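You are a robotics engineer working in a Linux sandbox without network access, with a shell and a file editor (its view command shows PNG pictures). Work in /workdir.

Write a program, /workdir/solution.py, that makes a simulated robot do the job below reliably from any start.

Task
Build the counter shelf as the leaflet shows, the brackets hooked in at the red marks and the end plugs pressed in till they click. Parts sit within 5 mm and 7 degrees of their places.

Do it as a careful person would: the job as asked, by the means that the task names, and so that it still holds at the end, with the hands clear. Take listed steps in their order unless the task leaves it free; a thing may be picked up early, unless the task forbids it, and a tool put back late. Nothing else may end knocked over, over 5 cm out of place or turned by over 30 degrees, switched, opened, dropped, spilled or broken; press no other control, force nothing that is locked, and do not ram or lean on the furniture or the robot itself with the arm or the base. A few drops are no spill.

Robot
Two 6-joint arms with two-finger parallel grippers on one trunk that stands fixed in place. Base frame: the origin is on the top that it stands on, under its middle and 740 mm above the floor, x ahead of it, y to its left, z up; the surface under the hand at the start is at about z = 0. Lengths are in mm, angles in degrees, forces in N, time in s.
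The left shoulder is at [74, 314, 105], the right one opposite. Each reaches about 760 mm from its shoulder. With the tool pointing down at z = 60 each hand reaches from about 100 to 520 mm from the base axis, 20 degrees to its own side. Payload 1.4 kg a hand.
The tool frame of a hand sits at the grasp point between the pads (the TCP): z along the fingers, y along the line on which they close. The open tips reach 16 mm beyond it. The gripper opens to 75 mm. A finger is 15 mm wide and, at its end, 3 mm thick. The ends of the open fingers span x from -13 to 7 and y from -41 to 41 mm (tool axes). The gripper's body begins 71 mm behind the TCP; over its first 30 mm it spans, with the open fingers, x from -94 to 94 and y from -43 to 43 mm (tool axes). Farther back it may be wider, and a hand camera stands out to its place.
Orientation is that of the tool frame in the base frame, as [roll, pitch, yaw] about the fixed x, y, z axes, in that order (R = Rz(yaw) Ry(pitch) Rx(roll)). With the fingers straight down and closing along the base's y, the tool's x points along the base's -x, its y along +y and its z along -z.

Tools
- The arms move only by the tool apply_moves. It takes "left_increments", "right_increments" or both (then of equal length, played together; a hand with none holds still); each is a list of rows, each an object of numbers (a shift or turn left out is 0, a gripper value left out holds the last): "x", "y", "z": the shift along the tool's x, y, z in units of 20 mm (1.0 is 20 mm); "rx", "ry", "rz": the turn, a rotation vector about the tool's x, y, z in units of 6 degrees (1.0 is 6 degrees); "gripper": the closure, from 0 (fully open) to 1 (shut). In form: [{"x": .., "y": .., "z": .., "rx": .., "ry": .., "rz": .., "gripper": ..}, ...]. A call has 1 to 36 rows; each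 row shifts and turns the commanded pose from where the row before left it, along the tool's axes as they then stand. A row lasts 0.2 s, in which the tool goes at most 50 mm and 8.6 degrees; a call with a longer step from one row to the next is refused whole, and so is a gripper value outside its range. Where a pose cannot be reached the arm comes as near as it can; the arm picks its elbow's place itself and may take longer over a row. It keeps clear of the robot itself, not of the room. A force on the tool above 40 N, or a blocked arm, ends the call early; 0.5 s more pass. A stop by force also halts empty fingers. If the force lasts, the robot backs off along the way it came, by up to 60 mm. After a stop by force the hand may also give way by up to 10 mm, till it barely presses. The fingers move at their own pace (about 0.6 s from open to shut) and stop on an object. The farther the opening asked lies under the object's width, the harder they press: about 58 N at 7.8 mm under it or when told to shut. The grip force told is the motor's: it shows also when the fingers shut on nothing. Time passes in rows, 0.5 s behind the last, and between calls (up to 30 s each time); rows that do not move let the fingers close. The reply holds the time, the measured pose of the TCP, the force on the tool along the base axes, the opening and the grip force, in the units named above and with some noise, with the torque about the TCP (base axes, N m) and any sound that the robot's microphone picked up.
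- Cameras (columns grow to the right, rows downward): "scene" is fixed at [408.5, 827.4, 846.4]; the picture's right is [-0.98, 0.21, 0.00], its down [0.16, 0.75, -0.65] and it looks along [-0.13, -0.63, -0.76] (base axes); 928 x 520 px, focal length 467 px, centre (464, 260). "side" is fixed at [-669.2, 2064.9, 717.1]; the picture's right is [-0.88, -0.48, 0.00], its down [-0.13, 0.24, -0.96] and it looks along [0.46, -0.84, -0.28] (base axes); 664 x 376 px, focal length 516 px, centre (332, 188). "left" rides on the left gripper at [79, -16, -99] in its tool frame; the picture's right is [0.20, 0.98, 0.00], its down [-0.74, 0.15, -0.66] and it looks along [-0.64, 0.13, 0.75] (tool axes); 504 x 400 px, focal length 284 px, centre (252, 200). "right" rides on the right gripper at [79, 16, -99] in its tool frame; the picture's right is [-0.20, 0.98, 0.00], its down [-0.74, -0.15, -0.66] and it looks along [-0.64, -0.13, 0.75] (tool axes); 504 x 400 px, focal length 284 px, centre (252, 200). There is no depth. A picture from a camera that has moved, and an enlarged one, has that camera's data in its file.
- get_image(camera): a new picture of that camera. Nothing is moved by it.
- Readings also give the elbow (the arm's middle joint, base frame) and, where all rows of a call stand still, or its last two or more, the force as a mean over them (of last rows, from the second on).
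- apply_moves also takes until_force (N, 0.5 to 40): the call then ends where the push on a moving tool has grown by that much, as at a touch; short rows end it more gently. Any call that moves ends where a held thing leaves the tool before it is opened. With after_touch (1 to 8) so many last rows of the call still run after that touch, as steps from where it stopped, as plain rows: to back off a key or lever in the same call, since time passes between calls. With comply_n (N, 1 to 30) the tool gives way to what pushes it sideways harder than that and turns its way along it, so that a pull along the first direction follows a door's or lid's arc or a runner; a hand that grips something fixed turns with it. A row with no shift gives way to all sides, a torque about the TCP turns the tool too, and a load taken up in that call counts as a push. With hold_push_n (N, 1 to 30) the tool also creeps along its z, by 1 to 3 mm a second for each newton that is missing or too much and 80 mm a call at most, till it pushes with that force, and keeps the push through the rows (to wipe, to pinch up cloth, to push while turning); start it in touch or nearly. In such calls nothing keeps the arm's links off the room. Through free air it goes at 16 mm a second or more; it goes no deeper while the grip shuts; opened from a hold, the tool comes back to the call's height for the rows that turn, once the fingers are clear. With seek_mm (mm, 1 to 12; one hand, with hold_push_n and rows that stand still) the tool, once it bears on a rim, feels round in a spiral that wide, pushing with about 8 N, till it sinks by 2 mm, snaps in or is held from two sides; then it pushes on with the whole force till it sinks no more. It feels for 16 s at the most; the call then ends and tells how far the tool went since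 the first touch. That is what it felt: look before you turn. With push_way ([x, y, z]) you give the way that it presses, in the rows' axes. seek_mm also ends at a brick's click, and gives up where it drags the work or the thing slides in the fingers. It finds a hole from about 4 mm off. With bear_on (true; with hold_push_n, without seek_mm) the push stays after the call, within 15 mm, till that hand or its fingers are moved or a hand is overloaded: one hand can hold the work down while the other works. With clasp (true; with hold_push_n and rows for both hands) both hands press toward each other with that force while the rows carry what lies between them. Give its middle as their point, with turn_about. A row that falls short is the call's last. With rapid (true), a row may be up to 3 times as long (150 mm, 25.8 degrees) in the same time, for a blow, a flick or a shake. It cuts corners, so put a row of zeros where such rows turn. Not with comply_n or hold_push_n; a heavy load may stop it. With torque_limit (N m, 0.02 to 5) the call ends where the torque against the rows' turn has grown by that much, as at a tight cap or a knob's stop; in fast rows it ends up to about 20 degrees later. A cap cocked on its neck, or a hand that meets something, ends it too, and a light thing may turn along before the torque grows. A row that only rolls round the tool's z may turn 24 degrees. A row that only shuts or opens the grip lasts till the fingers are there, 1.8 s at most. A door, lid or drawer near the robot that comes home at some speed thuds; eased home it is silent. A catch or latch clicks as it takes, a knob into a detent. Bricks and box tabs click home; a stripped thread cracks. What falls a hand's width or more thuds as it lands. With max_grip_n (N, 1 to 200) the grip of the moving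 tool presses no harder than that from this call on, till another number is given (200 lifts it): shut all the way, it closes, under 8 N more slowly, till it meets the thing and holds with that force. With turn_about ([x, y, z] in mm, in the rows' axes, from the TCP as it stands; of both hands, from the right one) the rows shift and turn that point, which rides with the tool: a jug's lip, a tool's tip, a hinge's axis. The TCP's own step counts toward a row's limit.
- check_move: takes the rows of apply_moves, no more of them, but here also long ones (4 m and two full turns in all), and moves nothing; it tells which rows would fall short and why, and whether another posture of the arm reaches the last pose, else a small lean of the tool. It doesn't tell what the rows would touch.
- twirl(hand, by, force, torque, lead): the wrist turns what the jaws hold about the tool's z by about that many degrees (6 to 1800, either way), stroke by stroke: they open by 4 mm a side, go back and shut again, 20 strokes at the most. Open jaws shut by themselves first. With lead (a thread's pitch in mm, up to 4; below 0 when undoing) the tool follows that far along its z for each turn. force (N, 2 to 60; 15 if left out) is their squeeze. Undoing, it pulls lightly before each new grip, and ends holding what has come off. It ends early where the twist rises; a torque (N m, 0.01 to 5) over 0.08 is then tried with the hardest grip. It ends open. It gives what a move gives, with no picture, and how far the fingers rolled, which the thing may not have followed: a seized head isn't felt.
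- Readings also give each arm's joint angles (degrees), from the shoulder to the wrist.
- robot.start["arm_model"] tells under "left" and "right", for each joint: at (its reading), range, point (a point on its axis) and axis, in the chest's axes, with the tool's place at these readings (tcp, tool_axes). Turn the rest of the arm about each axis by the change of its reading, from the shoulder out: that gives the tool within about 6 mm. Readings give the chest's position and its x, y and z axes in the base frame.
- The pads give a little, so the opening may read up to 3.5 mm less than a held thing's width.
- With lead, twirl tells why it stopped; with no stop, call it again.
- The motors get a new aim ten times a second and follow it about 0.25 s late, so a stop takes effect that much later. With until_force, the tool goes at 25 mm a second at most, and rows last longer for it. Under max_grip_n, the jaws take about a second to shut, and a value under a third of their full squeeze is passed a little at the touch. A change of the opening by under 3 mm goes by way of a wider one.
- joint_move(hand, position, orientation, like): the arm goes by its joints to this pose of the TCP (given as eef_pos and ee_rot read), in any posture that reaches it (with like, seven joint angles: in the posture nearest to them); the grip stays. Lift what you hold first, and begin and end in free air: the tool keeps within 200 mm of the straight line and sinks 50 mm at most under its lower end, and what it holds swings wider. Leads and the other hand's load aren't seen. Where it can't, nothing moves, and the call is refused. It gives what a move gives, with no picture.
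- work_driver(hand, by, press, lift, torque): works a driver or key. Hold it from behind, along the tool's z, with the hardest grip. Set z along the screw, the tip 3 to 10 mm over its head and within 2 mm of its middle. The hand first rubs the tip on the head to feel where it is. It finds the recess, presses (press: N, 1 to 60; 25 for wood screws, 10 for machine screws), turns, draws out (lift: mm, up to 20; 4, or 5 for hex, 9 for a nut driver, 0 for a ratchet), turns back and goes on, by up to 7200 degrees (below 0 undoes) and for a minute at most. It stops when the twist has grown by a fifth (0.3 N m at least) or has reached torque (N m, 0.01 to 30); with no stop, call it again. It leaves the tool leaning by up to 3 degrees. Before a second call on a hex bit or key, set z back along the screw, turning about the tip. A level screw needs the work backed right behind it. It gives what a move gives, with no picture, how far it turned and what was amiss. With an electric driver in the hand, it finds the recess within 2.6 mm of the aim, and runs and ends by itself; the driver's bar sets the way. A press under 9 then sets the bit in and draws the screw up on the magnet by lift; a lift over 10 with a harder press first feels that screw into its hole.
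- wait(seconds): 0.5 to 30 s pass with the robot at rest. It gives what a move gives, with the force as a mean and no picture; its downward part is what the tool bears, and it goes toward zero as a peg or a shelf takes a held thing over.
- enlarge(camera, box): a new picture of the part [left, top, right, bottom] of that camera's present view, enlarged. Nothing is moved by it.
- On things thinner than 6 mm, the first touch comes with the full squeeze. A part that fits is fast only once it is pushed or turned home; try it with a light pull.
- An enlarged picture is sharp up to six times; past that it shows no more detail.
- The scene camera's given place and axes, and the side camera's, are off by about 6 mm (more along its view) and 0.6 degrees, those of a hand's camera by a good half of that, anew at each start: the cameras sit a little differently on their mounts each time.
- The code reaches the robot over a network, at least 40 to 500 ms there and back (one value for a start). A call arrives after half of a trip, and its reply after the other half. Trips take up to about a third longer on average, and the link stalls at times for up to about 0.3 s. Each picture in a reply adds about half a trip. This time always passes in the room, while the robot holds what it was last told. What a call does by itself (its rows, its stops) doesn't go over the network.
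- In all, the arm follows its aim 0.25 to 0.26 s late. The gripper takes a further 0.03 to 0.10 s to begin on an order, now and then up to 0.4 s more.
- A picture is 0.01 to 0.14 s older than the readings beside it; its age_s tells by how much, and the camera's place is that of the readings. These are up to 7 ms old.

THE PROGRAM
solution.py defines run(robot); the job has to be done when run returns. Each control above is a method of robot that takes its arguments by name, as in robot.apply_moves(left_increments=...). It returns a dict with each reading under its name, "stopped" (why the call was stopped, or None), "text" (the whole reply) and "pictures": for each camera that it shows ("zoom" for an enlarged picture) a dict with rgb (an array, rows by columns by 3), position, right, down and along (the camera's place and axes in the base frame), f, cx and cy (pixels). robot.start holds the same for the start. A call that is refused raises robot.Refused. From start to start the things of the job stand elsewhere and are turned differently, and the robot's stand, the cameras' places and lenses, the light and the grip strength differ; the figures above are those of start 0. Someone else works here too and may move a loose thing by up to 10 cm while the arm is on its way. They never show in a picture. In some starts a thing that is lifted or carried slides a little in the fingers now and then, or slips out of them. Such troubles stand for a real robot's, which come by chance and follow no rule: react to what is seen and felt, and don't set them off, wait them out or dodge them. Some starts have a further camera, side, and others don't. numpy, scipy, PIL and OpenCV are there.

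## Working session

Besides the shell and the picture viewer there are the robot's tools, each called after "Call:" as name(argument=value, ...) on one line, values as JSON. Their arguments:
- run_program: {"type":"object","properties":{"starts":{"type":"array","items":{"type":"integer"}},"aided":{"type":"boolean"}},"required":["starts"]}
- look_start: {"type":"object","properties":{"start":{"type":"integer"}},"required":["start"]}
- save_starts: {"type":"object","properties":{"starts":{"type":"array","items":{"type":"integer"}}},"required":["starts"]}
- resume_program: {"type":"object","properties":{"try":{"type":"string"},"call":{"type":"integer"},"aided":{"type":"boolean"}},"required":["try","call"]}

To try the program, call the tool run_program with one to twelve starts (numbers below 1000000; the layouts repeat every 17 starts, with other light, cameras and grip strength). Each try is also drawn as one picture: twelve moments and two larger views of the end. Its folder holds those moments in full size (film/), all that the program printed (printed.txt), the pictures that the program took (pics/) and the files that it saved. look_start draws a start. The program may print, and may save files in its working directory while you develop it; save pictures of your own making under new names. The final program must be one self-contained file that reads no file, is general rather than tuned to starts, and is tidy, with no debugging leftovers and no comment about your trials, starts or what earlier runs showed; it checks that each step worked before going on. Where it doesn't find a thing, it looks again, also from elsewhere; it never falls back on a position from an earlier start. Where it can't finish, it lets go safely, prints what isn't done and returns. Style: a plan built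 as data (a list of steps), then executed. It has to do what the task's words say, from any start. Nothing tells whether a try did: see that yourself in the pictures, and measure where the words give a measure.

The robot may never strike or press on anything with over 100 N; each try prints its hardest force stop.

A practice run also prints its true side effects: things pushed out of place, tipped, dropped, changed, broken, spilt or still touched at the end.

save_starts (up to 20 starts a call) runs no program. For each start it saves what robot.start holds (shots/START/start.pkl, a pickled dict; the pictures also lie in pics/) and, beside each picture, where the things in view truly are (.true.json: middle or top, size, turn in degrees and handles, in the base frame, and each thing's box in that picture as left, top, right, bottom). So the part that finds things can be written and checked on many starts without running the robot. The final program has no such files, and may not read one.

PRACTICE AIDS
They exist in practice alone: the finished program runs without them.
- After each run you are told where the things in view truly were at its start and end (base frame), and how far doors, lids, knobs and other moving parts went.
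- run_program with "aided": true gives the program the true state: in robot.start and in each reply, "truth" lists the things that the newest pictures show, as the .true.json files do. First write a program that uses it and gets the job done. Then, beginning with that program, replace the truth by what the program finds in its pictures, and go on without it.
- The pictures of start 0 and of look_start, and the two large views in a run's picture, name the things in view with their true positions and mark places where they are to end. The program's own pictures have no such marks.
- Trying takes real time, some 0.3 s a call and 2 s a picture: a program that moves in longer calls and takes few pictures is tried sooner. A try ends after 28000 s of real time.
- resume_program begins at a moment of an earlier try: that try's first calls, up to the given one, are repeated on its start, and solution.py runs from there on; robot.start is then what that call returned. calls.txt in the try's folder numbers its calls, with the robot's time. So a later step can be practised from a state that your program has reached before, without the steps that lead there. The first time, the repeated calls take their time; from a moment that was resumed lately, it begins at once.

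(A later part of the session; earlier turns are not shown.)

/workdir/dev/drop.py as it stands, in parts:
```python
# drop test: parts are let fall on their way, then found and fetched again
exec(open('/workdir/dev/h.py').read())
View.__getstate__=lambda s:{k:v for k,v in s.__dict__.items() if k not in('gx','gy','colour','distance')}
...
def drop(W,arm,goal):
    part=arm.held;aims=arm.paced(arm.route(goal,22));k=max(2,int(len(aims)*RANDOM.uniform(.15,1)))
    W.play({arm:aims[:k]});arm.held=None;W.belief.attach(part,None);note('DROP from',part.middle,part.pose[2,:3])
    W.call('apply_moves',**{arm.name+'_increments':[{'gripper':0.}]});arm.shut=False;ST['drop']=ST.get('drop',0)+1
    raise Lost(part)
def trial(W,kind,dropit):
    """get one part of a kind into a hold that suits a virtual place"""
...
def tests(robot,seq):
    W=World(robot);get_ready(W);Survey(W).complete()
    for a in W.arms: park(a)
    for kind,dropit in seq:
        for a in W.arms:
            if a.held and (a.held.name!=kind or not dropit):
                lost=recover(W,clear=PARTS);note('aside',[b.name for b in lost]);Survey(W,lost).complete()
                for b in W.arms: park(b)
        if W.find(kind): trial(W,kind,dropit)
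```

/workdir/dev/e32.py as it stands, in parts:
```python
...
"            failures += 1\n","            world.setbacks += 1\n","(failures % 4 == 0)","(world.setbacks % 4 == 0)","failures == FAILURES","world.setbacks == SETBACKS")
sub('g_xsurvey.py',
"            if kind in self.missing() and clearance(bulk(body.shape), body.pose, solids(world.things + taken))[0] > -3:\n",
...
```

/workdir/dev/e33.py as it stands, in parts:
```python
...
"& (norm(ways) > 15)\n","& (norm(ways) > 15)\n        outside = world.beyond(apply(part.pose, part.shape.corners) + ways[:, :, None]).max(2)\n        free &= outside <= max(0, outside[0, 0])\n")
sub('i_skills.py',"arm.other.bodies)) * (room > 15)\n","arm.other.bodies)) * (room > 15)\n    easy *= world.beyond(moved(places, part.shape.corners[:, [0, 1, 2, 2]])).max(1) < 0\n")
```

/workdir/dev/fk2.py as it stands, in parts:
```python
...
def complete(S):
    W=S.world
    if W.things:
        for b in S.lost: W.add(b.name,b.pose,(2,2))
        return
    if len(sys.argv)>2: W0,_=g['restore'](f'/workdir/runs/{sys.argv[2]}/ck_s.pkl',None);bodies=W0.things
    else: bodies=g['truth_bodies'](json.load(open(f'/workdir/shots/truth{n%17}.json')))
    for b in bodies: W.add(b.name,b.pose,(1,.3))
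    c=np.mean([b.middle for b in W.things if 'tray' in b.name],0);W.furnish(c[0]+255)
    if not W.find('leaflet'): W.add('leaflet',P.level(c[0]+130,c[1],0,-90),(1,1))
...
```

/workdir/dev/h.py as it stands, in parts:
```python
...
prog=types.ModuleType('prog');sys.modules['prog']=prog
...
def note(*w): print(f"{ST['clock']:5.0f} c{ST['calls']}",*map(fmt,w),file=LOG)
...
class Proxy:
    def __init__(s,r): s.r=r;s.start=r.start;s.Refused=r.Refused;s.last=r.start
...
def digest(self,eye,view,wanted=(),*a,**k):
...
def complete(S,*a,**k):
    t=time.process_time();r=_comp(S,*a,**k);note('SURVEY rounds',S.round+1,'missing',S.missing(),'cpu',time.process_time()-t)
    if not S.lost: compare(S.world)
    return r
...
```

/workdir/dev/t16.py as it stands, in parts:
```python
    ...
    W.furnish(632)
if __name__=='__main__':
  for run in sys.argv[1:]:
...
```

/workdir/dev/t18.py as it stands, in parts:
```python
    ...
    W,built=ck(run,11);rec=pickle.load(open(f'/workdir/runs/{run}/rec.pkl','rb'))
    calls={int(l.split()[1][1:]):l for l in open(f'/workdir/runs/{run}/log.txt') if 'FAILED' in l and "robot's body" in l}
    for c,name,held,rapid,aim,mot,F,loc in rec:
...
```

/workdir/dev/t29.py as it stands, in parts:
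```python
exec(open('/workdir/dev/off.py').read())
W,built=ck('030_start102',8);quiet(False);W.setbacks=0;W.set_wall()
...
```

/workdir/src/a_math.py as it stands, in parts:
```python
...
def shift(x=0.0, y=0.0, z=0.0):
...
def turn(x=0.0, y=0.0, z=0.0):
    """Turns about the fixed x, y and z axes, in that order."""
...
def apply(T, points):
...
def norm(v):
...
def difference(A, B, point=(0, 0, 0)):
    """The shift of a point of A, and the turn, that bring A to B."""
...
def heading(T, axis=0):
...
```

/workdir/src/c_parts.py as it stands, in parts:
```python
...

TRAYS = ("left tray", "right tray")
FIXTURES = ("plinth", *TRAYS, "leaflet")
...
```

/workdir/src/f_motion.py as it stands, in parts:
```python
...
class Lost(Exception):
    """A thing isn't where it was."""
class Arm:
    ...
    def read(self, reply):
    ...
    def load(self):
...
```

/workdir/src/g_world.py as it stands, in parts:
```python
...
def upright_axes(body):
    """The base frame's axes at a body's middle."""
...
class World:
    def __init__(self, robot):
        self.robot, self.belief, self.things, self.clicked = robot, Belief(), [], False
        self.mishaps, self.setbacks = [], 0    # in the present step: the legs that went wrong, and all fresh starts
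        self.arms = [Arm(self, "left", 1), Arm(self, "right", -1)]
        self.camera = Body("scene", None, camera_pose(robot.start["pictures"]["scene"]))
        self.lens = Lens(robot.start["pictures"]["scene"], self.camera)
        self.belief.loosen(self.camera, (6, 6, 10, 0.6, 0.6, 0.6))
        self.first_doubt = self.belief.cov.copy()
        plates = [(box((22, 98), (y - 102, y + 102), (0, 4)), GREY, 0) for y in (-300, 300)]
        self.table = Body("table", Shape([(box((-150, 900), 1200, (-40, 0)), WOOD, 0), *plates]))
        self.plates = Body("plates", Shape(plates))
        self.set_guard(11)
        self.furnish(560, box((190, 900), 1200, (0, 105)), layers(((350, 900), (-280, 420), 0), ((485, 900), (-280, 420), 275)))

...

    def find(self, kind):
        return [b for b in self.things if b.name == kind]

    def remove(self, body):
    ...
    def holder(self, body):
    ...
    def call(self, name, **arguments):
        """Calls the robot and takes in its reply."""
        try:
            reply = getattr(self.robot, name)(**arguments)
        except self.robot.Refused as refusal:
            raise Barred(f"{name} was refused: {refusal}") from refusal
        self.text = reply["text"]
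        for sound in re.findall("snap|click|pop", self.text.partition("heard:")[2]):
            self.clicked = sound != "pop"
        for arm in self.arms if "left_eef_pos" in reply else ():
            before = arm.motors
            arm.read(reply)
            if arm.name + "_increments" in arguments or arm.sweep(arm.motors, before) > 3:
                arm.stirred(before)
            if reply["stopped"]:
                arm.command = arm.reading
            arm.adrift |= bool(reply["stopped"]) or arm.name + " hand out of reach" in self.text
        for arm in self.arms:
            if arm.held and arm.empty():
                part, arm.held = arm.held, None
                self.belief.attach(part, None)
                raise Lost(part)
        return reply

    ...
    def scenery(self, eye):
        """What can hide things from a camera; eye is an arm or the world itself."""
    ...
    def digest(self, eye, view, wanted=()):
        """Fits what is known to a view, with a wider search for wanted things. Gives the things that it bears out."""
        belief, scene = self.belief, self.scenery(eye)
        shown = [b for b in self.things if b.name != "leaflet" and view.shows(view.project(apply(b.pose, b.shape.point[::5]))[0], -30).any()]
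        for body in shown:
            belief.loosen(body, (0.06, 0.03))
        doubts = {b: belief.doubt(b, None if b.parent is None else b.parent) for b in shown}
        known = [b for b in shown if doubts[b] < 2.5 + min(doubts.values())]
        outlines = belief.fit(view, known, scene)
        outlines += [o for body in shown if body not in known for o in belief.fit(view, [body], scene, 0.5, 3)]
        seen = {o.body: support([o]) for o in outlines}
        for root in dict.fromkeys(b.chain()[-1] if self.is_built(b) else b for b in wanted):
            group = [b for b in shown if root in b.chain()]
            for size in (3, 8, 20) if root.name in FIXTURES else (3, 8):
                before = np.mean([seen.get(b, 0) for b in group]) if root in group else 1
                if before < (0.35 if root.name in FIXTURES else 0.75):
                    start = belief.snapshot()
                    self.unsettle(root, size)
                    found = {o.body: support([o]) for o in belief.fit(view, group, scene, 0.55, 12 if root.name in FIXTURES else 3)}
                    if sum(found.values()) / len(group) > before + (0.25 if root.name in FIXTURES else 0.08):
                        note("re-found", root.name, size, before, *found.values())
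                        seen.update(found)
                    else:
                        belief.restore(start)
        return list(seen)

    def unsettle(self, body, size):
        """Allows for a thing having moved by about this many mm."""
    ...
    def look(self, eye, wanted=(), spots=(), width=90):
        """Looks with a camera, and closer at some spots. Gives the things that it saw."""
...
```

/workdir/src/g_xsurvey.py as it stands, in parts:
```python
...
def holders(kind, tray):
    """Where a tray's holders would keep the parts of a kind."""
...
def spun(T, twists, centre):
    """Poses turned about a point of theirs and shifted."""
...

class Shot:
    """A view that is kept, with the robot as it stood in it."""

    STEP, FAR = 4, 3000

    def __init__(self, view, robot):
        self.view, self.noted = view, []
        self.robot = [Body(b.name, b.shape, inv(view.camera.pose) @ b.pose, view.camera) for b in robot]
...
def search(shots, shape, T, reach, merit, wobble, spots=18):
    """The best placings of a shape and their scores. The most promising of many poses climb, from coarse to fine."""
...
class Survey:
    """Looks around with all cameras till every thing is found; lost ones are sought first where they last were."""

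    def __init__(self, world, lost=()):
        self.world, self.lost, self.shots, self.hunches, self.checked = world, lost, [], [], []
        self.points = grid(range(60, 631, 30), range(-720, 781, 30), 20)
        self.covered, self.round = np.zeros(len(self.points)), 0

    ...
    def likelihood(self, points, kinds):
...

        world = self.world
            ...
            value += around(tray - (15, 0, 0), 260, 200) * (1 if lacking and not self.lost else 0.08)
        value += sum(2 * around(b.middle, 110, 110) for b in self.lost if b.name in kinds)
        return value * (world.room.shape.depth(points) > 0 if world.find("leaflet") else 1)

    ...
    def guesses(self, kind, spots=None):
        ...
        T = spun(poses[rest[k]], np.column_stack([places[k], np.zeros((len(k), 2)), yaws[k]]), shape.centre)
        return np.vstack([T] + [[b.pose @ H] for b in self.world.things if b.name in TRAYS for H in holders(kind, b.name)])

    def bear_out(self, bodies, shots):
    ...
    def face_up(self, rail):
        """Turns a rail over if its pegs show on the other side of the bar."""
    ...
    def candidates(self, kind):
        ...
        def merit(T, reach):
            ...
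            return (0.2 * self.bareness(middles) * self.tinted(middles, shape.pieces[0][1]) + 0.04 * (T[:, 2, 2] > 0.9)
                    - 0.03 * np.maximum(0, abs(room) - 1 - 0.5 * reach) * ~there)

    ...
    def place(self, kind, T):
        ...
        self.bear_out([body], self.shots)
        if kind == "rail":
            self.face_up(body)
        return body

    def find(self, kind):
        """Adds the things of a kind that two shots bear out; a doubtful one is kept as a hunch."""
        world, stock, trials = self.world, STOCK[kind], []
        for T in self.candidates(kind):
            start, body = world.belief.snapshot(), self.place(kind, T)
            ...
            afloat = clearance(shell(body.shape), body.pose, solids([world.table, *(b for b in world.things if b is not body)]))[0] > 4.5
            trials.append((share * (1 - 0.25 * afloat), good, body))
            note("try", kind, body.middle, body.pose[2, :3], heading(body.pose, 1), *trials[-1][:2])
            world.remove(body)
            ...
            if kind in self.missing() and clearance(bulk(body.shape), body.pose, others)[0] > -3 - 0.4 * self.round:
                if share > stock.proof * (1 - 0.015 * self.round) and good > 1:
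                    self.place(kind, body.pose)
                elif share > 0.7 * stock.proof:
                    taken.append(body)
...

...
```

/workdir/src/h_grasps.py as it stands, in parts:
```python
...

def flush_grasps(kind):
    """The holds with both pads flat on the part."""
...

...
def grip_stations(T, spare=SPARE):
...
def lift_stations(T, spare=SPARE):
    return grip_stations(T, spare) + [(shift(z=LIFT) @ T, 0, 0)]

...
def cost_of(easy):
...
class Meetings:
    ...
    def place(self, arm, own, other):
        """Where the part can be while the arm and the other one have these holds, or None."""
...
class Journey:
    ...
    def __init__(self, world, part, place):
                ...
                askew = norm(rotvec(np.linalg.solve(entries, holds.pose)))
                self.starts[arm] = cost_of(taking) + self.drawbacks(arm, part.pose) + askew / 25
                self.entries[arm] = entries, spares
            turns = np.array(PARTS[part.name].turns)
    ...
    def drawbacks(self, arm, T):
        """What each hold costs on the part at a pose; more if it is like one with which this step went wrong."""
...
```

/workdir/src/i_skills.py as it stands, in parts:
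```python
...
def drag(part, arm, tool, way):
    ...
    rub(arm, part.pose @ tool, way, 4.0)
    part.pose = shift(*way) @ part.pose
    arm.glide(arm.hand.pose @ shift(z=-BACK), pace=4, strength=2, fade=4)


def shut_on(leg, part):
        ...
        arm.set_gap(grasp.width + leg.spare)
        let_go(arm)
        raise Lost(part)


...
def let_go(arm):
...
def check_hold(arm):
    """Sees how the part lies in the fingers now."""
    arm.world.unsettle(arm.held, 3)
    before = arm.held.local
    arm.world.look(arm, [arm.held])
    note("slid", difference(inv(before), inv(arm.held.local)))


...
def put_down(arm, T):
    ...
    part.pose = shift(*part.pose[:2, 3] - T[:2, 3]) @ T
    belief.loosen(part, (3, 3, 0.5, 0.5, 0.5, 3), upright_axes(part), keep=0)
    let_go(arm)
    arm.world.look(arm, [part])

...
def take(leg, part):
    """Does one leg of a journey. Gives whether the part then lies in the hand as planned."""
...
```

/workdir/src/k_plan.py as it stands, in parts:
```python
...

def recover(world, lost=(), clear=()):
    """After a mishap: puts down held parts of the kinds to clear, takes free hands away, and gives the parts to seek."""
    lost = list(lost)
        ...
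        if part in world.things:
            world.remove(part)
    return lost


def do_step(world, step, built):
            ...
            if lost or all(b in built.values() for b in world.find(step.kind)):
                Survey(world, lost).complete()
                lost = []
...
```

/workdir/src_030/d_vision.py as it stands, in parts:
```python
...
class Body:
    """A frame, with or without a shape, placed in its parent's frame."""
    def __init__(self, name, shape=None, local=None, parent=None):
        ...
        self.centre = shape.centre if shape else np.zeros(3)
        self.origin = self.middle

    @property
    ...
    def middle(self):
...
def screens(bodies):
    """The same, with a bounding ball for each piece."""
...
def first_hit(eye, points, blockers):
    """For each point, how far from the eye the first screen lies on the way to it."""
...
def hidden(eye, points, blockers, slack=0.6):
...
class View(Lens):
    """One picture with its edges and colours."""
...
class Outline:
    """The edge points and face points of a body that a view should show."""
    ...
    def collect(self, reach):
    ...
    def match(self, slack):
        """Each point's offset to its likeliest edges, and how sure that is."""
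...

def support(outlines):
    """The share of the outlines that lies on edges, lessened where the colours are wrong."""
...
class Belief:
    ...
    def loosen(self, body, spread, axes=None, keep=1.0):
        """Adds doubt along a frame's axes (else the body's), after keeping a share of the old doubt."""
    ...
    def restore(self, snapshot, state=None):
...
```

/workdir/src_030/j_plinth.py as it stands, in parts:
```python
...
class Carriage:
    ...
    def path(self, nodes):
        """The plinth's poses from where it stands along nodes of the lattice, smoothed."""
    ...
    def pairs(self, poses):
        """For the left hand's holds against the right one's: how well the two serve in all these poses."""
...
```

View /workdir/v/m.png

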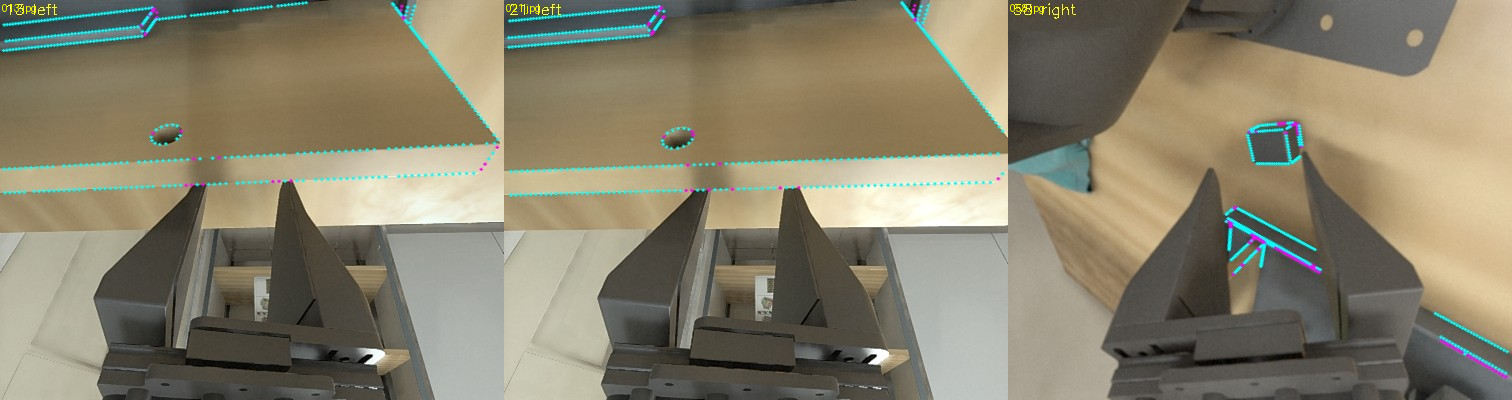

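```bash
cd /workdir; grep -v "  mv\|try \|CHECKP" runs/031_start14/log.txt | awk '($1>=598 && $1<=626)||($1>=808 && $1<=846)' | cut -c1-150 | grep -v "pic.*scene"; echo; grep -v "  mv\|try \|CHECKP" runs/031_start6/log.txt | awk '($1>=412 && $1<=462)' | cut -c1-150; python3 - <<E
import json
for s in range(17):
    try: t=json.load(open(f'shots/truth{s}.json'))
    except: continue
    print(s,[(x['name'][:9],x['tilt']) for x in t if x.get('tilt') and 'board' not in x['name'] and 'upright' not in x['name']],end='; ')
E
```

```text
  598 c331 ##### rail drop
  598 c331 ===== x 0
  598 c331 [404.6 -347.0 26.1] 0.52 0.45 ['right']
  605 c337   pic96 right 0.4s rig0.7 upr0.9 boa1.0 bra0.7 bra0.7 *rai0.9
  605 c337 pre [14.8 17.7 26.6 0.5 -0.3 0.1]
  611 c340   pic97 right 0.4s rig0.7 upr0.8 boa0.9 *rai0.8 bra0.7 bra0.6
  611 c340 pre [-0.6 -1.3 0.3 0.6 0.3 -0.0]
  616 c342 at [2.3 2.1 1.7 -0.2 -0.5 0.3]
  620 c344 at [0.6 2.2 0.6 0.0 -0.2 0.2]
  621 c345 gap 15.00 12
  626 c348 back 34.00 [-2.6 1.2 -1.8 0.1 0.9 -0.0]
  626 c348 FAILED <prog.Body object at 0x7efeddbe0f50>
  626 c348    why Lost ['rail'] ['action', 'pick', 'grip', 'shut_on']
  808 c462 [410.2 -375.2 15.6] 3.08 1.85 ['right', 'left']
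  808 c465 TRUTH [((403.0, 396.0, 24.0), 0.0, 0), ((406.0, -373.0, 14.0), -3.0, 90)] belief [410.2 -375.2 15.6] [0.0 1.0 -0.0]
  808 c465 leg right [-63.0 19.7 6.2] [0.7 -0.7 0.3] [-0.7 -0.7 0.1] 20 -0.85 11.00 0.00
  816 c469   pic132 right 0.5s rig0.7 upr0.8 boa0.9 bra0.8 *rai0.6 *rai0.6 *rai0.6
  816 c469 pre [-21.9 9.7 19.2 0.9 0.6 -0.0]
  821 c472   pic133 right 0.5s rig0.7 boa0.9 bra0.8 *rai0.7 *rai0.7 *rai0.7
  821 c472 pre [-1.2 -1.6 0.6 0.8 -0.0 0.0]
  827 c474 at [-3.7 1.7 -6.5 0.6 1.1 0.0]
  830 c476 at [-2.1 1.5 -2.1 0.3 0.6 0.3]
  834 c478 at [-2.3 1.3 -2.1 0.3 0.7 0.2]
  838 c480 low [-1.0 -0.4 -5.3 0.3 0.6 0.1] [-3.5 1.3 6.0]
  840 c483 gap 0.00 20
  845 c486 back 34.00 [1.7 -0.1 5.9 -0.6 -0.8 -0.1]
  845 c486 FAILED <prog.Body object at 0x7efeddbe35d0>
  845 c486    why Lost ['rail'] ['action', 'fetch', 'take', 'pick', 'grip', 'shut_on']

  412 c167 [601.2 387.2 6.7] 3.91 2.64 ['left', 'right']
  412 c170 TRUTH [((313.0, -243.0, 35.0), -90.0, 0), ((313.0, 383.0, 35.0), -90.0, 0), ((468.0, -243.0, 35.0), -90.0, 0), ((603.0, 403.0, 7.0), 4.0, 9
  412 c170 leg left [-21.9 -87.7 -15.1] [0.9 -0.2 0.4] [-0.2 -1.0 0.1] 19.72 -0.65 11.00 0.00
  424 c176   pic65 left 0.3s lef0.9 upr0.9 rai0.9 *bra0.8
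  424 c176 pre [-36.7 11.2 72.5 0.6 -0.3 0.3]
  432 c179   pic66 left 0.2s lef0.8 upr0.8 *bra0.8
  432 c179 pre [-4.2 0.4 -4.3 -0.3 0.7 -0.3]
  436 c182   pic67 left 0.1s lef0.8 upr0.8 *bra0.9
  436 c182 pre [0.7 -0.2 1.0 0.1 -0.1 -0.2]
  442 c184 at [-0.3 -0.0 -4.5 0.0 0.6 0.1]
  445 c186 at [0.5 -2.7 -1.4 -0.2 0.1 -0.2]
  449 c188 at [0.3 -0.3 -0.5 -0.1 0.1 -0.1]
  454 c191 low [0.6 -0.3 -0.4 0.0 -0.0 0.1] [2.0 0.2 2.1]
  455 c192 gap 0.00 19.72
  462 c197 back 34.00 [1.7 1.2 -1.4 -0.1 0.4 0.3]
  462 c197 FAILED <prog.Body object at 0x7f9c15b35c50>
  462 c197    why Lost ['bracket'] ['action', 'fetch', 'take', 'pick', 'grip', 'shut_on']
0 [('front rai', 90)]; 1 [('hook brac', 90)]; 2 [('hook brac', 4), ('hook brac', 20)]; 3 [('hook brac', 5), ('front rai', 90)]; 4 []; 5 [('hook brac', 20), ('hook brac', 90)]; 6 [('hook brac', 90), ('front rai', 90)]; 7 [('hook brac', 90)]; 8 [('hook brac', 20), ('front rai', 90), ('end plug', 23)]; 9 [('front rai', 90)]; 10 [('hook brac', 13), ('front rai', 90), ('hook brac', 20), ('hook brac', 20)]; 11 [('front rai', 90), ('front rai', 90)]; 12 [('hook brac', 20)]; 13 []; 14 [('hook brac', 1)]; 15 [('front rai', 90)]; 16 []; 
```

```bash
cd /workdir; python3 dev/mont.py 3 0 1 runs/031_start14/o/097.jpg runs/031_start14/o/133.jpg runs/031_start6/o/067.jpg; grep -v "  mv\|try \|CHECKP" runs/031_start14/log.txt | awk '($1>=645 && $1<=726)' | cut -c1-150 | grep "leg\|gap\|at \[" ; sed -n '/def set_gap/,/def [a-z_]*(self/p' src/e_arm.py src/f_motion.py | head -30
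```

```text
  666 c374 at [1.0 2.8 0.7 -0.2 -0.3 0.3]
  670 c376 at [1.0 2.0 0.6 -0.0 -0.1 0.1]
  671 c377 gap 15.00 12
  718 c406 at [0.7 1.7 0.2 -0.2 -0.1 -0.1]
  720 c407 gap 11.10 12
    def set_gap(self, gap):
        if gap == 0 or self.shut or abs(self.gap - gap) > 2:
            self.shut = gap == 0
            if self.sweep(self.commanded, self.aim(self.q)) > 12:
                with contextlib.suppress(Barred):
                    self.world.play({self: self.aim(self.q)[None]}, rapid=True)
            self.world.call("apply_moves", **{self.name + "_increments": [{"gripper": 1 - min(gap, 75) / 75}]})

    def pinch_air(self):
```

View /workdir/v/m.png

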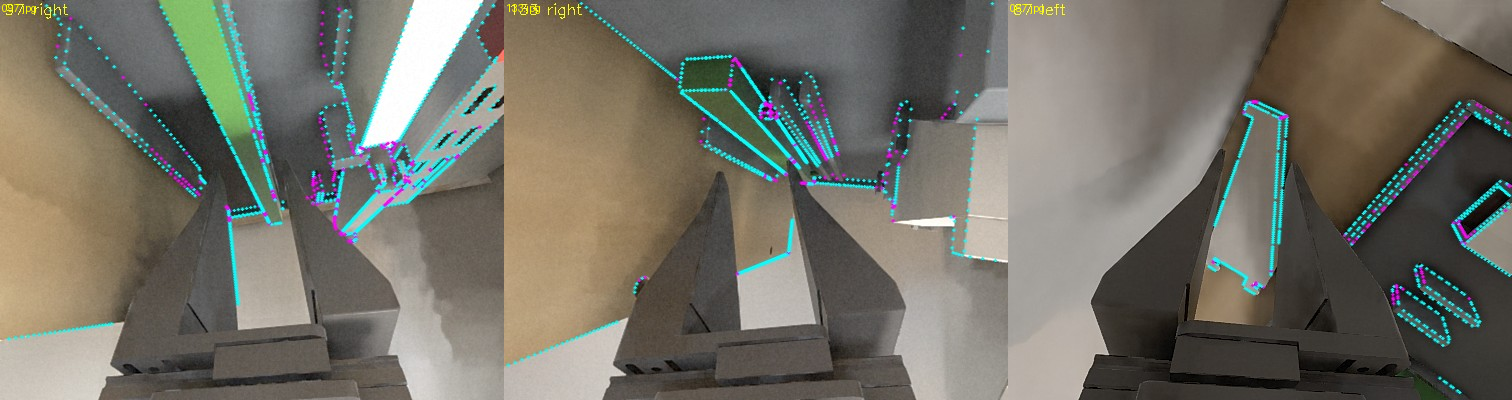

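```bash
cd /workdir; cp -r src src_031; cat > /tmp/e1.py <<'E'
import sys;sys.path.insert(0,'/workdir/dev');from ed import *
H,S,Wd,K,I,V='h_grasps','g_xsurvey','g_world','k_plan','i_skills','d_vision'
f=lambda n:f'/workdir/src/{n}.py'
import re
def rep(n,*pairs):
    t=open(f(n)).read()
    for a,b in zip(pairs[::2],pairs[1::2]):
        assert t.count(a)==1,(n,a,t.count(a));t=t.replace(a,b)
    open(f(n),'w').write(t)
rep(H,'return grip_stations(T, spare) + [(shift(z=LIFT) @ T, 0, 0)]','return grip_stations(T, spare) + [(T, 0, 0), (shift(z=LIFT) @ T, 0, 0)]',
'''                self.starts[arm] = cost_of(taking) + self.drawbacks(arm, part.pose) + askew / 25
''','''                eyes = (part.pose @ entries @ shift(z=-BACK) @ arm.camera.local)[:, :3, 3]
                blind = hidden(part.middle, eyes, screens([b for b in world.things if b is not part]))
                self.starts[arm] = cost_of(taking) + self.drawbacks(arm, part.pose) + askew / 25 + 15 * blind / part.shape.radius
''')
rep(V,'''        self.origin = self.middle
''','''        self.origin, self.anchor = self.middle, None    # where it was first seen, and its pose on last leaving a hand
''',
'''def support(outlines):''','''def turned_over(body, turns, views):
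    """Which of some turns about its own axes best fits a body to views, each with its screens; and by what lead."""
    totals = []
    for T in turns:
        outlines = [Outline(view, Body(body.name, body.shape, body.pose @ T), hiding, 2000) for view, hiding in views]
        for outline in [o for o in outlines if len(o.point)]:
            outline.collect(5)
        totals.append(sum(o.weight @ (o.match(0.7)[3] - 0.4) for o in outlines if len(o.point)))
    note("turns", np.array(totals))
    return turns[np.argmax(totals)], max(totals) - totals[0]


def support(outlines):''')
rep(Wd,'''        self.mishaps, self.setbacks = [], 0 ''','''        self.lost, self.errors = [], []        # the parts to seek, and all that were not where they seemed to be
        self.mishaps, self.setbacks = [], 0 ''',
'''                part, arm.held = arm.held, None
''','''                part, arm.held, arm.held.anchor = arm.held, None, arm.held.pose
'''.replace('part, arm.held, arm.held.anchor = arm.held, None, arm.held.pose','part, arm.held = arm.held, None\n                part.anchor = part.pose'),
'''            for size in (3, 8, 20) if root.name in FIXTURES else (3, 8):
''','''            for size in (3, 8, 20) if root.name in FIXTURES or (root.shape.radius > 100 and self.holder(root)) else (3, 8):
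''')
rep(K,'''def recover(world, lost=(), clear=()):
    """After a mishap: puts down held parts of the kinds to clear, takes free hands away, and gives the parts to seek."""''',
'''def recover(world, lost=(), clear=()):
    """After a mishap: puts down held parts of the kinds to clear and takes free hands away. Gives the parts to seek."""''',
'''            world.remove(part)
    return lost''','''            world.remove(part)
    world.lost += lost
    return lost''',
'Survey(world, lost).complete()','Survey(world).complete()')
rep(I,'''            raise Lost(part)
        miss = difference''','''            world.errors.append(part)
            raise Lost(part)
        miss = difference''',
'''        let_go(arm)
        raise Lost(part)''','''        let_go(arm)
        arm.world.errors.append(part)
        raise Lost(part)''',
'''    part.pose = shift(*way) @ part.pose
''','''    part.pose = shift(*way) @ part.pose
    part.anchor = part.anchor if part.anchor is None else shift(*way / 2) @ part.anchor
''',
'''    belief.loosen(part, (3, 3, 0.5, 0.5, 0.5, 3), upright_axes(part), keep=0)
''','''    belief.loosen(part, (3, 3, 0.5, 0.5, 0.5, 3), upright_axes(part), keep=0)
    part.anchor = part.pose
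''',
'''    arm.world.unsettle(arm.held, 3)
    before = arm.held.local
    arm.world.look(arm, [arm.held])
    note("slid", difference(inv(before), inv(arm.held.local)))
''','''    part, world = arm.held, arm.world
    world.unsettle(part, 3)
    before = part.local
    view = world.view(arm)
    world.digest(arm, view, [part])
    note("slid", difference(inv(before), inv(part.local)))
    if part.name == "board" and part.anchor is not None:
        T, lead = turned_over(part, BOARD_TURNS, [(view, screens([b for b in world.scenery(arm) if b is not part]))])
        if lead > 2:
            part.pose = part.pose @ T
            world.belief.loosen(part, (1, 0.5), keep=0)
''')
rep('c_parts','''TRAYS = ("left tray", "right tray")''','''BOARD_TURNS = [shift(z=BOARD / 2) @ turn(x=x) @ turn(z=z) @ shift(z=-BOARD / 2) for x in (0, 180) for z in (0, 180)]
TRAYS = ("left tray", "right tray")''')
rep(S,'''class Shot:''','''def settled(shape, T, bodies):
    """Lets a shape come to rest on some bodies from each of many poses: it rocks till its middle gets no lower."""
    cell, middles, R = 3, T[:, :3, :3] @ shape.centre + T[:, :3, 3], np.float32(T[:, :3, :3])
    low, high = (np.percentile(middles[:, :2], share, axis=0) + margin for share, margin in ((1, -shape.radius), (99, shape.radius)))
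    ranges = [np.arange(a, b, cell) for a, b in zip(low, high)]
    ground, eye = np.dstack(np.meshgrid(*ranges, [0], indexing="ij")).reshape(-1, 3), np.array([300, 0, 1e6])
    blockers = screens(bodies)
    relief = np.concatenate([norm(part - eye) - first_hit(eye, part, blockers) for part in np.array_split(ground, 20)])
    relief = np.float32(relief.reshape(len(ranges[0]), -1))
    points = np.float32(np.vstack([shape.corners, shape.point[::len(shape.point) // 40], shape.skin[:int(shape.radius)]]) - shape.centre)
    levers = np.array([norm(np.cross(points, axis)).mean() for axis in np.eye(3)])
    heights, places = np.full(len(T), np.inf), np.float32((middles[:, :2, None] - low[:, None]) / cell + 0.5)
    for size in np.r_[0, np.geomspace(0.25, 0.006, 40)] * shape.radius:
        tries = R @ np.float32(Rotation.from_rotvec(size / levers * RANDOM.standard_normal((len(T), 3))).as_matrix())
        p = (tries.reshape(-1, 3) @ points.T).reshape(len(T), 3, -1)
        at = (p[:, :2] / cell + places).astype(np.int32)
        height = (relief.ravel().take(at[:, 0] * relief.shape[1] + at[:, 1], mode="clip") - p[:, 2]).max(1)
        R[height < heights], heights = tries[height < heights], np.minimum(height, heights)
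    T = np.tile(np.eye(4), (len(T), 1, 1))
    T[:, :3, :3] = Rotation.from_matrix(R).as_matrix()
    T[:, :3, 3] = np.c_[middles[:, :2], heights] - T[:, :3, :3] @ shape.centre
    return T


class Shot:''',
'''    def __init__(self, world, lost=()):
        self.world, self.lost, self.shots, self.hunches, self.checked = world, lost, [], [], []''',
'''    def __init__(self, world):
        self.world, self.lost, self.shots, self.hunches, self.checked = world, world.lost, [], [], []''',
'''        value += sum(2 * around(b.middle, 110, 110) for b in self.lost if b.name in kinds)
''','''        for b in [b for b in self.lost if b.name in kinds]:
            value += around(b.middle, 110, 110) + 2 * around(b.middle if b.anchor is None else apply(b.anchor, b.centre), 110, 110)
''',
'''        return np.vstack([T] + [[b.pose @ H] for b in self.world.things if b.name in TRAYS for H in holders(kind, b.name)])
''','''        kept = [[b.pose @ H] for b in self.world.things if b.name in TRAYS for H in holders(kind, b.name)]
        return np.vstack([T, *kept, *([self.tumbled(kind, T[:6000])] if not stock.zone and (self.lost or self.round > 3) else [])])

    def tumbled(self, kind, T):
        """Poses in which a part may have fallen to rest on other things, around some others. A long one keeps its heading."""
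        shape, world, count = SHAPES[kind], self.world, len(T)
        middles, T = T[:, :3, :3] @ shape.centre + T[:, :3, 3], T.copy()
        T[::2] = spun(T[::2], RANDOM.normal(0, (0, 0, 0, 60, 60, 60), (len(T[::2]), 6)), shape.centre)
        anchors = [b.anchor for b in self.lost if b.name == kind and b.anchor is not None and shape.radius > 100]
        for k, anchor in enumerate(anchors):
            own = slice(k, 2 * count // 3, len(anchors))
            along = anchor[:3, np.ptp(shape.corners, axis=0).argmax()]
            rolls = np.outer(RANDOM.uniform(-180, 180, len(T[own])), np.r_[0, 0, 0, along])
            T[own] = spun(spun(np.tile(anchor, (len(rolls), 1, 1)), rolls, shape.centre), RANDOM.normal(0, (0, 0, 0, 0, 0, 18), rolls.shape), shape.centre)
            middles[own] = RANDOM.normal(apply(anchor, shape.centre), 50, (len(rolls), 3))
        T[:, :3, 3] = middles - T[:, :3, :3] @ shape.centre
        around = [world.plates, world.room, *world.things]
        low = [b for b in around if apply(b.pose, b.shape.corners)[:, 2].min() < 60]
        return settled(shape, T, around) if low == around else np.vstack([settled(shape, T[::2], around), settled(shape, T[1::2], low)])

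    def oddness(self, kind, middles):
        """How far some places are, from 0 to 1, from where the missing parts of a kind can have got to since they fell."""
        anchors = [b.anchor for b in self.lost if b.name == kind]
        if len(anchors) < STOCK[kind].count - len(self.world.find(kind)) or any(anchor is None for anchor in anchors):
            return np.zeros(len(middles))
        away = np.min([norm((middles - apply(anchor, SHAPES[kind].centre))[:, :2]) for anchor in anchors], 0)
        return np.clip((away - 110 - 0.3 * SHAPES[kind].radius) / 120, 0, 1)
''',
'''                    - 0.03 * np.maximum(0, abs(room) - 1 - 0.5 * reach) * ~there)''',
'''                    - 0.03 * np.maximum(0, abs(room) - 1 - 0.5 * reach) * ~there - 0.15 * self.oddness(kind, middles))''',
'''        if kind == "rail":
            self.face_up(body)
''','''        if kind == "rail":
            self.face_up(body)
        if kind == "board":
            others = [b for b in self.world.things if b is not body]
            body.pose = body.pose @ turned_over(body, BOARD_TURNS, [(shot.view, screens(others + shot.robot)) for shot in self.shots])[0]
            self.world.belief.loosen(body, (1.5, 0.7), keep=0)
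            self.bear_out([body], self.shots[-3:])
''',
'''            trials.append((share * (1 - 0.25 * afloat), good, body))
''','''            errors = sum(b.name == kind and abs(b.pose - body.pose)[:3].max(0) @ (9, 9, 9, 1) < 10 for b in world.errors)
            trials.append((share * (1 - 0.25 * afloat) - 0.2 * self.oddness(kind, body.middle[None])[0] - 0.05 * min(errors, 3), good, body))
''',
'''                if share > stock.proof * (1 - 0.015 * self.round) and good > 1:
                    self.place(kind, body.pose)
''','''                if share > stock.proof * (1 - 0.015 * self.round) + 0.025 * max(0, 5 - self.round) * bool(self.lost) and good > 1:
                    self.adopt(self.place(kind, body.pose))
''',
'''    def find(self, kind):
''','''    def adopt(self, body):
        """Takes a thing that was found for the nearest one of its kind that was lost."""
        for lost in sorted((b for b in self.lost if b.name == body.name), key=lambda b: norm(b.middle - body.middle))[:1]:
            body.anchor, body.origin = lost.anchor, lost.origin
            self.lost.remove(lost)

    def find(self, kind):
''')
E
python3 /tmp/e1.py && sed -i 's/Survey(W,lost).complete()/Survey(W).complete()/; s/part=arm.held;aims/part=arm.held;aims/; s/W.belief.attach(part,None);note(.DROP from/W.belief.attach(part,None);part.anchor=part.pose;note('"'"'DROP from/' dev/drop.py && sed -i 's/    r=_comp(S,\*a,\*\*k);/XX/; s/t=time.process_time();r=_comp(S,\*a,\*\*k);/t=time.process_time();first=not S.world.things;r=_comp(S,*a,**k);/; s/    if not S.lost: compare(S.world)/    if first: compare(S.world)/' dev/h.py && sed -i 's/for b in S.lost: W.add(b.name,b.pose,(2,2))/for b in list(S.lost): S.adopt(W.add(b.name,b.pose,(2,2)))/' dev/fk2.py; grep -n "anchor" dev/drop.py | cut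 -c1-150; cat dev/off.py; ls runs/031_start{0,2,9,4,5}/ck_s* | xargs -n1 basename | tr '\n' ' '
```

```text
24:    W.play({arm:aims[:k]});arm.held=None;W.belief.attach(part,None);part.anchor=part.pose;note('DROP from',part.middle,part.pose[2,:3])
# offline: exec this, then W,built=ck('024_start7',0)
import os;os.makedirs('/tmp/off',exist_ok=True);os.chdir('/tmp/off')
exec(open('/workdir/dev/h.py').read())
sys.path.insert(0,'/workdir/dev');from fake import Fake
def ck(run,k):
    R=Fake(int(run.split('start')[1])%17);W,built=restore(f'/workdir/runs/{run}/ck_{k}.pkl',Proxy(R))
    for a in W.arms: R.T[a.name]=a.shoulder@a.command;R.gap[a.name]=a.gap
    return W,built
def setq(a,q):
    a.linkage.angles=q-a.linkage.errors;a.linkage.displace(a.linkage.errors,0)
def hold(W,a,part,G,gap):
    part.parent=a.hand;part.local=inv(G);a.held=part;a.gap=gap;a.shut=True
    for f,s in zip(a.fingers,(-1,1)): f.local=shift(y=s*gap/2)
def blind(W):
    P=prog;R=W.robot.r
    P.World.digest=lambda s,e,v,wanted=(),**k:list(wanted);P.Fitting.miss=lambda s,k:np.zeros(3)
    def so(leg,part,f=P.shut_on): R.w=float(leg.grasp.width);f(leg,part)
    P.shut_on=so;P.View.__init__=lambda s,p,c:(P.Lens.__init__(s,p,c),setattr(s,'rgb',np.zeros((2,2,3))))[0]
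def quiet(on=False): prog.note=(lambda *a:print(*map(fmt,a))) if on else (lambda *a:None)
ck_s1_117.pkl ck_s1_130.pkl ck_s1_169.pkl ck_s1_181.pkl ck_s1_223.pkl ck_s1_256.pkl ck_s1_264.pkl ck_s1_66.pkl ck_s1_79.pkl ck_s2_345.pkl ck_s2_354.pkl ck_s2_484.pkl ck_s2_496.pkl ck_s3_585.pkl ck_s3_594.pkl ck_s3_639.pkl ck_s3_647.pkl ck_s1_83.pkl ck_s2_166.pkl ck_s2_175.pkl ck_s3_239.pkl ck_s3_250.pkl ck_s3_366.pkl ck_s3_378.pkl ck_s3_556.pkl ck_s3_565.pkl ck_s0_100.pkl ck_s0_119.pkl ck_s0_138.pkl ck_s0_181.pkl ck_s0_193.pkl ck_s0_214.pkl ck_s0_233.pkl ck_s0_62.pkl ck_s0_81.pkl ck_s1_280.pkl ck_s1_289.pkl ck_s1_353.pkl ck_s1_361.pkl ck_s2_453.pkl ck_s2_472.pkl ck_s3_543.pkl ck_s3_551.pkl ck_s3_634.pkl ck_s1_107.pkl ck_s1_115.pkl ck_s2_183.pkl ck_s3_258.pkl ck_s4_330.pkl ck_s4_338.pkl ck_s1_74.pkl ck_s2_151.pkl ck_s2_159.pkl ck_s2_247.pkl ck_s2_255.pkl ck_s2_324.pkl ck_s2_339.pkl ck_s2_385.pkl ck_s2_397.pkl ck_s3_480.pkl ck_s3_488.pkl ck_s3_565.pkl ck_s3_574.pkl ck_s3_607.pkl ck_s3_618.pkl 
```

```bash
cd /workdir; cat > dev/t31.py <<'E'
# offline: first survey after each drop; usage t31.py run starts... 
exec(open('/workdir/dev/off.py').read())
import re
def _ss(s,d):
    View.__init__(s,dict(rgb=d['rgb'],f=d['f'],cx=0,cy=0),d['camera']);s.__dict__.update(d)
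View.__setstate__=_ss;Body.anchor=None
def cases(run):
    L=open(f'/workdir/runs/{run}/log.txt').read().split('\n');out=[]
    for i,l in enumerate(L):
        if 'DROP from' in l:
            j=next((k for k in range(i,len(L)) if 'SURVEY' in L[k]),None);t=next((x for x in L[i:] if 'TRUTH' in x),None)
            if j and t: out+=[(re.search(r'CHECKPOINT (\S+)',x)[1],eval(re.search(r'TRUTH (\[.*?\]\)?\])( belief|$)',t.replace(')]',')]]'))[1][:-1])) for x in L[i:j] if 'CHECKPOINT s' in x]
    return out
def load(run,k):
    (S,)=restore(f'/workdir/runs/{run}/ck_{k}.pkl',None);W=S.world
    if not hasattr(W,'lost'):
        W.lost=S.lost=list(S.lost);W.errors=[]
        for b in S.lost: b.anchor=b.pose
    return S,W
if __name__=='__main__':
  for s in sys.argv[2:]:
    run=f'{sys.argv[1]}_start{s.split(":")[0]}'
    for k,truth in cases(run):
        if ':' in s and not any(k.startswith(x) for x in s.split(':')[1:]): continue
        S,W=load(run,k);kind=S.lost[-1].name;a=S.lost[-1].middle;T=[]
        prog.note=lambda *w:T.append(w) if w[0]=='try' else None
        tr=min(truth,key=lambda t:norm(np.array(t[0])[:2]-a[:2])+1e3*any(norm(b.middle-t[0])<22 for b in W.find(kind)))
        t=time.process_time();n=len(W.find(kind));S.hunches=[];S.find(kind);T.sort(key=lambda w:-w[5])
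        d=lambda w:f'{norm(w[2]-tr[0]):.0f}mm/t{np.degrees(np.arccos(w[3][2])):.0f}/{w[5]:.2f}/{w[6]}'
        print(s[:2],k,kind,'r',S.round,'true',tr[2],'|',*[d(w) for w in T[:3]],'| near',*[d(w) for w in T if norm(w[2]-tr[0])<22][:1],'FOUND' if len(W.find(kind))>n else '',f'{time.process_time()-t:.0f}s',flush=True)
E
export OMP_NUM_THREADS=1; (python3 dev/t31.py 031 0 2 9 4 14 > /tmp/a.txt 2>&1 &  python3 dev/t31.py 031 5:s4 1:s1:s3:s6 7:s8 6 > /tmp/b.txt 2>&1; wait); cat /tmp/a.txt /tmp/b.txt | cut -c1-170
```

```text
0 s1_66 board r 1 true 10 | 4mm/t2/0.62/2 | near 4mm/t2/0.62/2  4s
0 s1_79 board r 3 true 10 | 4mm/t4/0.66/4 53mm/t1/0.46/4 100mm/t2/0.37/4 | near 4mm/t4/0.66/4 FOUND 8s
0 s2_345 board r 1 true 48 | 5mm/t49/0.85/2 | near 5mm/t49/0.85/2 FOUND 3s
0 s2_354 board r 3 true 48 | 5mm/t49/0.82/3 | near 5mm/t49/0.82/3 FOUND 4s
0 s3_585 board r 1 true 30 | 4mm/t30/0.79/2 116mm/t58/0.51/2 | near 4mm/t30/0.79/2 FOUND 4s
0 s3_594 board r 3 true 30 | 4mm/t29/0.70/3 78mm/t60/0.33/1 98mm/t113/0.32/0 | near 4mm/t29/0.70/3 FOUND 6s
2 s1_83 board r 1 true 170 | 45mm/t5/0.53/2 11mm/t172/0.41/2 171mm/t12/0.17/0 | near 11mm/t172/0.41/2  4s
2 s2_166 board r 1 true 10 | 5mm/t9/0.94/2 46mm/t11/0.74/3 93mm/t0/0.57/1 | near 5mm/t9/0.94/2 FOUND 6s
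2 s2_175 board r 3 true 10 | 5mm/t9/0.95/3 46mm/t10/0.73/3 59mm/t170/0.49/4 | near 5mm/t9/0.95/3 FOUND 8s
2 s3_239 board r 1 true 164 | 6mm/t165/0.71/2 66mm/t4/0.48/2 165mm/t165/0.47/1 | near 6mm/t165/0.71/2 FOUND 5s
2 s3_250 board r 3 true 164 | 5mm/t171/0.47/2 177mm/t168/0.38/1 51mm/t96/0.32/0 | near 5mm/t171/0.47/2  8s
9 s1_74 board r 1 true 7 | 2mm/t7/0.97/2 58mm/t173/0.48/2 130mm/t6/0.39/1 | near 2mm/t7/0.97/2 FOUND 5s
9 s2_151 board r 1 true 60 | 13mm/t60/0.85/3 74mm/t56/0.60/1 146mm/t112/0.46/1 | near 13mm/t60/0.85/3 FOUND 6s
9 s2_159 board r 3 true 60 | 7mm/t60/0.77/4 70mm/t56/0.64/2 59mm/t119/0.59/4 | near 7mm/t60/0.77/4 FOUND 9s
9 s3_480 board r 1 true 19 | 210mm/t2/0.44/3 30mm/t24/0.42/1 235mm/t5/0.40/2 | near  4s
9 s3_488 board r 3 true 19 | 5mm/t19/0.87/4 70mm/t19/0.53/3 217mm/t18/0.39/2 | near 5mm/t19/0.87/4 FOUND 7s
4 s1_280 plug r 1 true 56 | 12mm/t17/0.47/1 16mm/t120/0.39/1 73mm/t5/0.29/0 | near 12mm/t17/0.47/1  5s
4 s1_289 plug r 3 true 56 | 8mm/t56/0.50/3 10mm/t5/0.38/1 75mm/t2/0.24/0 | near 8mm/t56/0.50/3  6s
4 s2_453 rail r 1 true 90 | 8mm/t89/0.93/2 | near 8mm/t89/0.93/2  2s
4 s2_453 rail r 1 true 90 | 7mm/t89/0.93/2 | near 7mm/t89/0.93/2  2s
4 s2_472 rail r 3 true 90 | | near  3s
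4 s3_543 rail r 1 true 180 | 26mm/t5/0.66/1 155mm/t90/-0.06/0 | near  2s
4 s3_543 rail r 1 true 180 | 8mm/t1/0.84/1 | near 8mm/t1/0.84/1  2s
4 s3_551 rail r 3 true 180 | 46mm/t13/0.79/1 122mm/t25/0.09/0 1mm/t2/0.00/0 | near 1mm/t2/0.00/0  3s
14 s1_69 plug r 1 true 90 | 7mm/t0/0.55/2 9mm/t0/0.55/2 64mm/t24/0.31/0 | near 7mm/t0/0.55/2  4s
14 s1_80 plug r 3 true 90 | 6mm/t0/0.51/2 | near 6mm/t0/0.51/2  4s
14 s2_217 plug r 1 true 65 | 5mm/t66/0.74/2 123mm/t14/0.31/1 80mm/t14/0.26/0 | near 5mm/t66/0.74/2 FOUND 5s
14 s3_257 plug r 1 true 0 | 5mm/t0/0.83/2 4mm/t0/0.82/2 75mm/t11/0.47/2 | near 5mm/t0/0.83/2 FOUND 5s
14 s4_427 rail r 1 true 90 | 5mm/t89/0.81/3 41mm/t92/0.67/3 | near 5mm/t89/0.81/3 FOUND 3s
14 s5_560 rail r 1 true 90 | 6mm/t90/0.88/2 | near 6mm/t90/0.88/2 FOUND 3s
14 s6_681 upright r 1 true 90 | 2mm/t90/0.77/2 188mm/t86/0.31/0 | near 2mm/t90/0.77/2  3s
14 s6_692 upright r 3 true 90 | 3mm/t90/0.83/3 249mm/t95/0.49/1 291mm/t28/0.49/1 | near 3mm/t90/0.83/3  5s
1: s1_120 bracket r 1 true 180 | 9mm/t17/0.53/1 9mm/t19/0.47/1 157mm/t18/0.29/0 | near 9mm/t17/0.53/1  5s
1: s3_235 bracket r 1 true 83 | 2mm/t81/0.69/2 199mm/t24/0.39/2 206mm/t134/0.27/0 | near 2mm/t81/0.69/2 FOUND 6s
1: s3_247 bracket r 3 true 83 | 1mm/t83/0.72/3 204mm/t26/0.39/2 175mm/t30/0.37/2 | near 1mm/t83/0.72/3 FOUND 8s
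1: s6_527 bracket r 1 true 63 | 1mm/t62/0.74/2 97mm/t90/0.72/3 101mm/t22/0.49/1 | near 1mm/t62/0.74/2 FOUND 6s
1: s6_535 bracket r 3 true 63 | 1mm/t62/0.73/3 97mm/t89/0.66/3 102mm/t90/0.60/2 | near 1mm/t62/0.73/3 FOUND 8s
7: s8_534 bracket r 1 true 177 | 9mm/t17/0.47/2 192mm/t24/0.34/1 24mm/t37/0.33/1 | near 9mm/t17/0.47/2  5s
7: s8_545 bracket r 3 true 177 | 141mm/t19/0.75/1 10mm/t18/0.54/2 25mm/t8/0.50/3 | near 10mm/t18/0.54/2  8s
6 s1_328 bracket r 1 true 20 | 3mm/t21/0.74/2 4mm/t17/0.72/2 38mm/t162/0.50/1 | near 3mm/t21/0.74/2 FOUND 5s
6 s1_337 bracket r 3 true 90 | 319mm/t48/0.52/1 306mm/t51/0.45/1 295mm/t52/0.38/1 | near  7s
6 s2_439 bracket r 1 true 90 | 16mm/t88/0.74/3 97mm/t48/0.51/1 84mm/t156/0.36/1 | near 16mm/t88/0.74/3 FOUND 6s
6 s2_447 bracket r 3 true 90 | 283mm/t146/0.41/2 407mm/t142/0.33/1 367mm/t29/0.32/2 | near  8s
```

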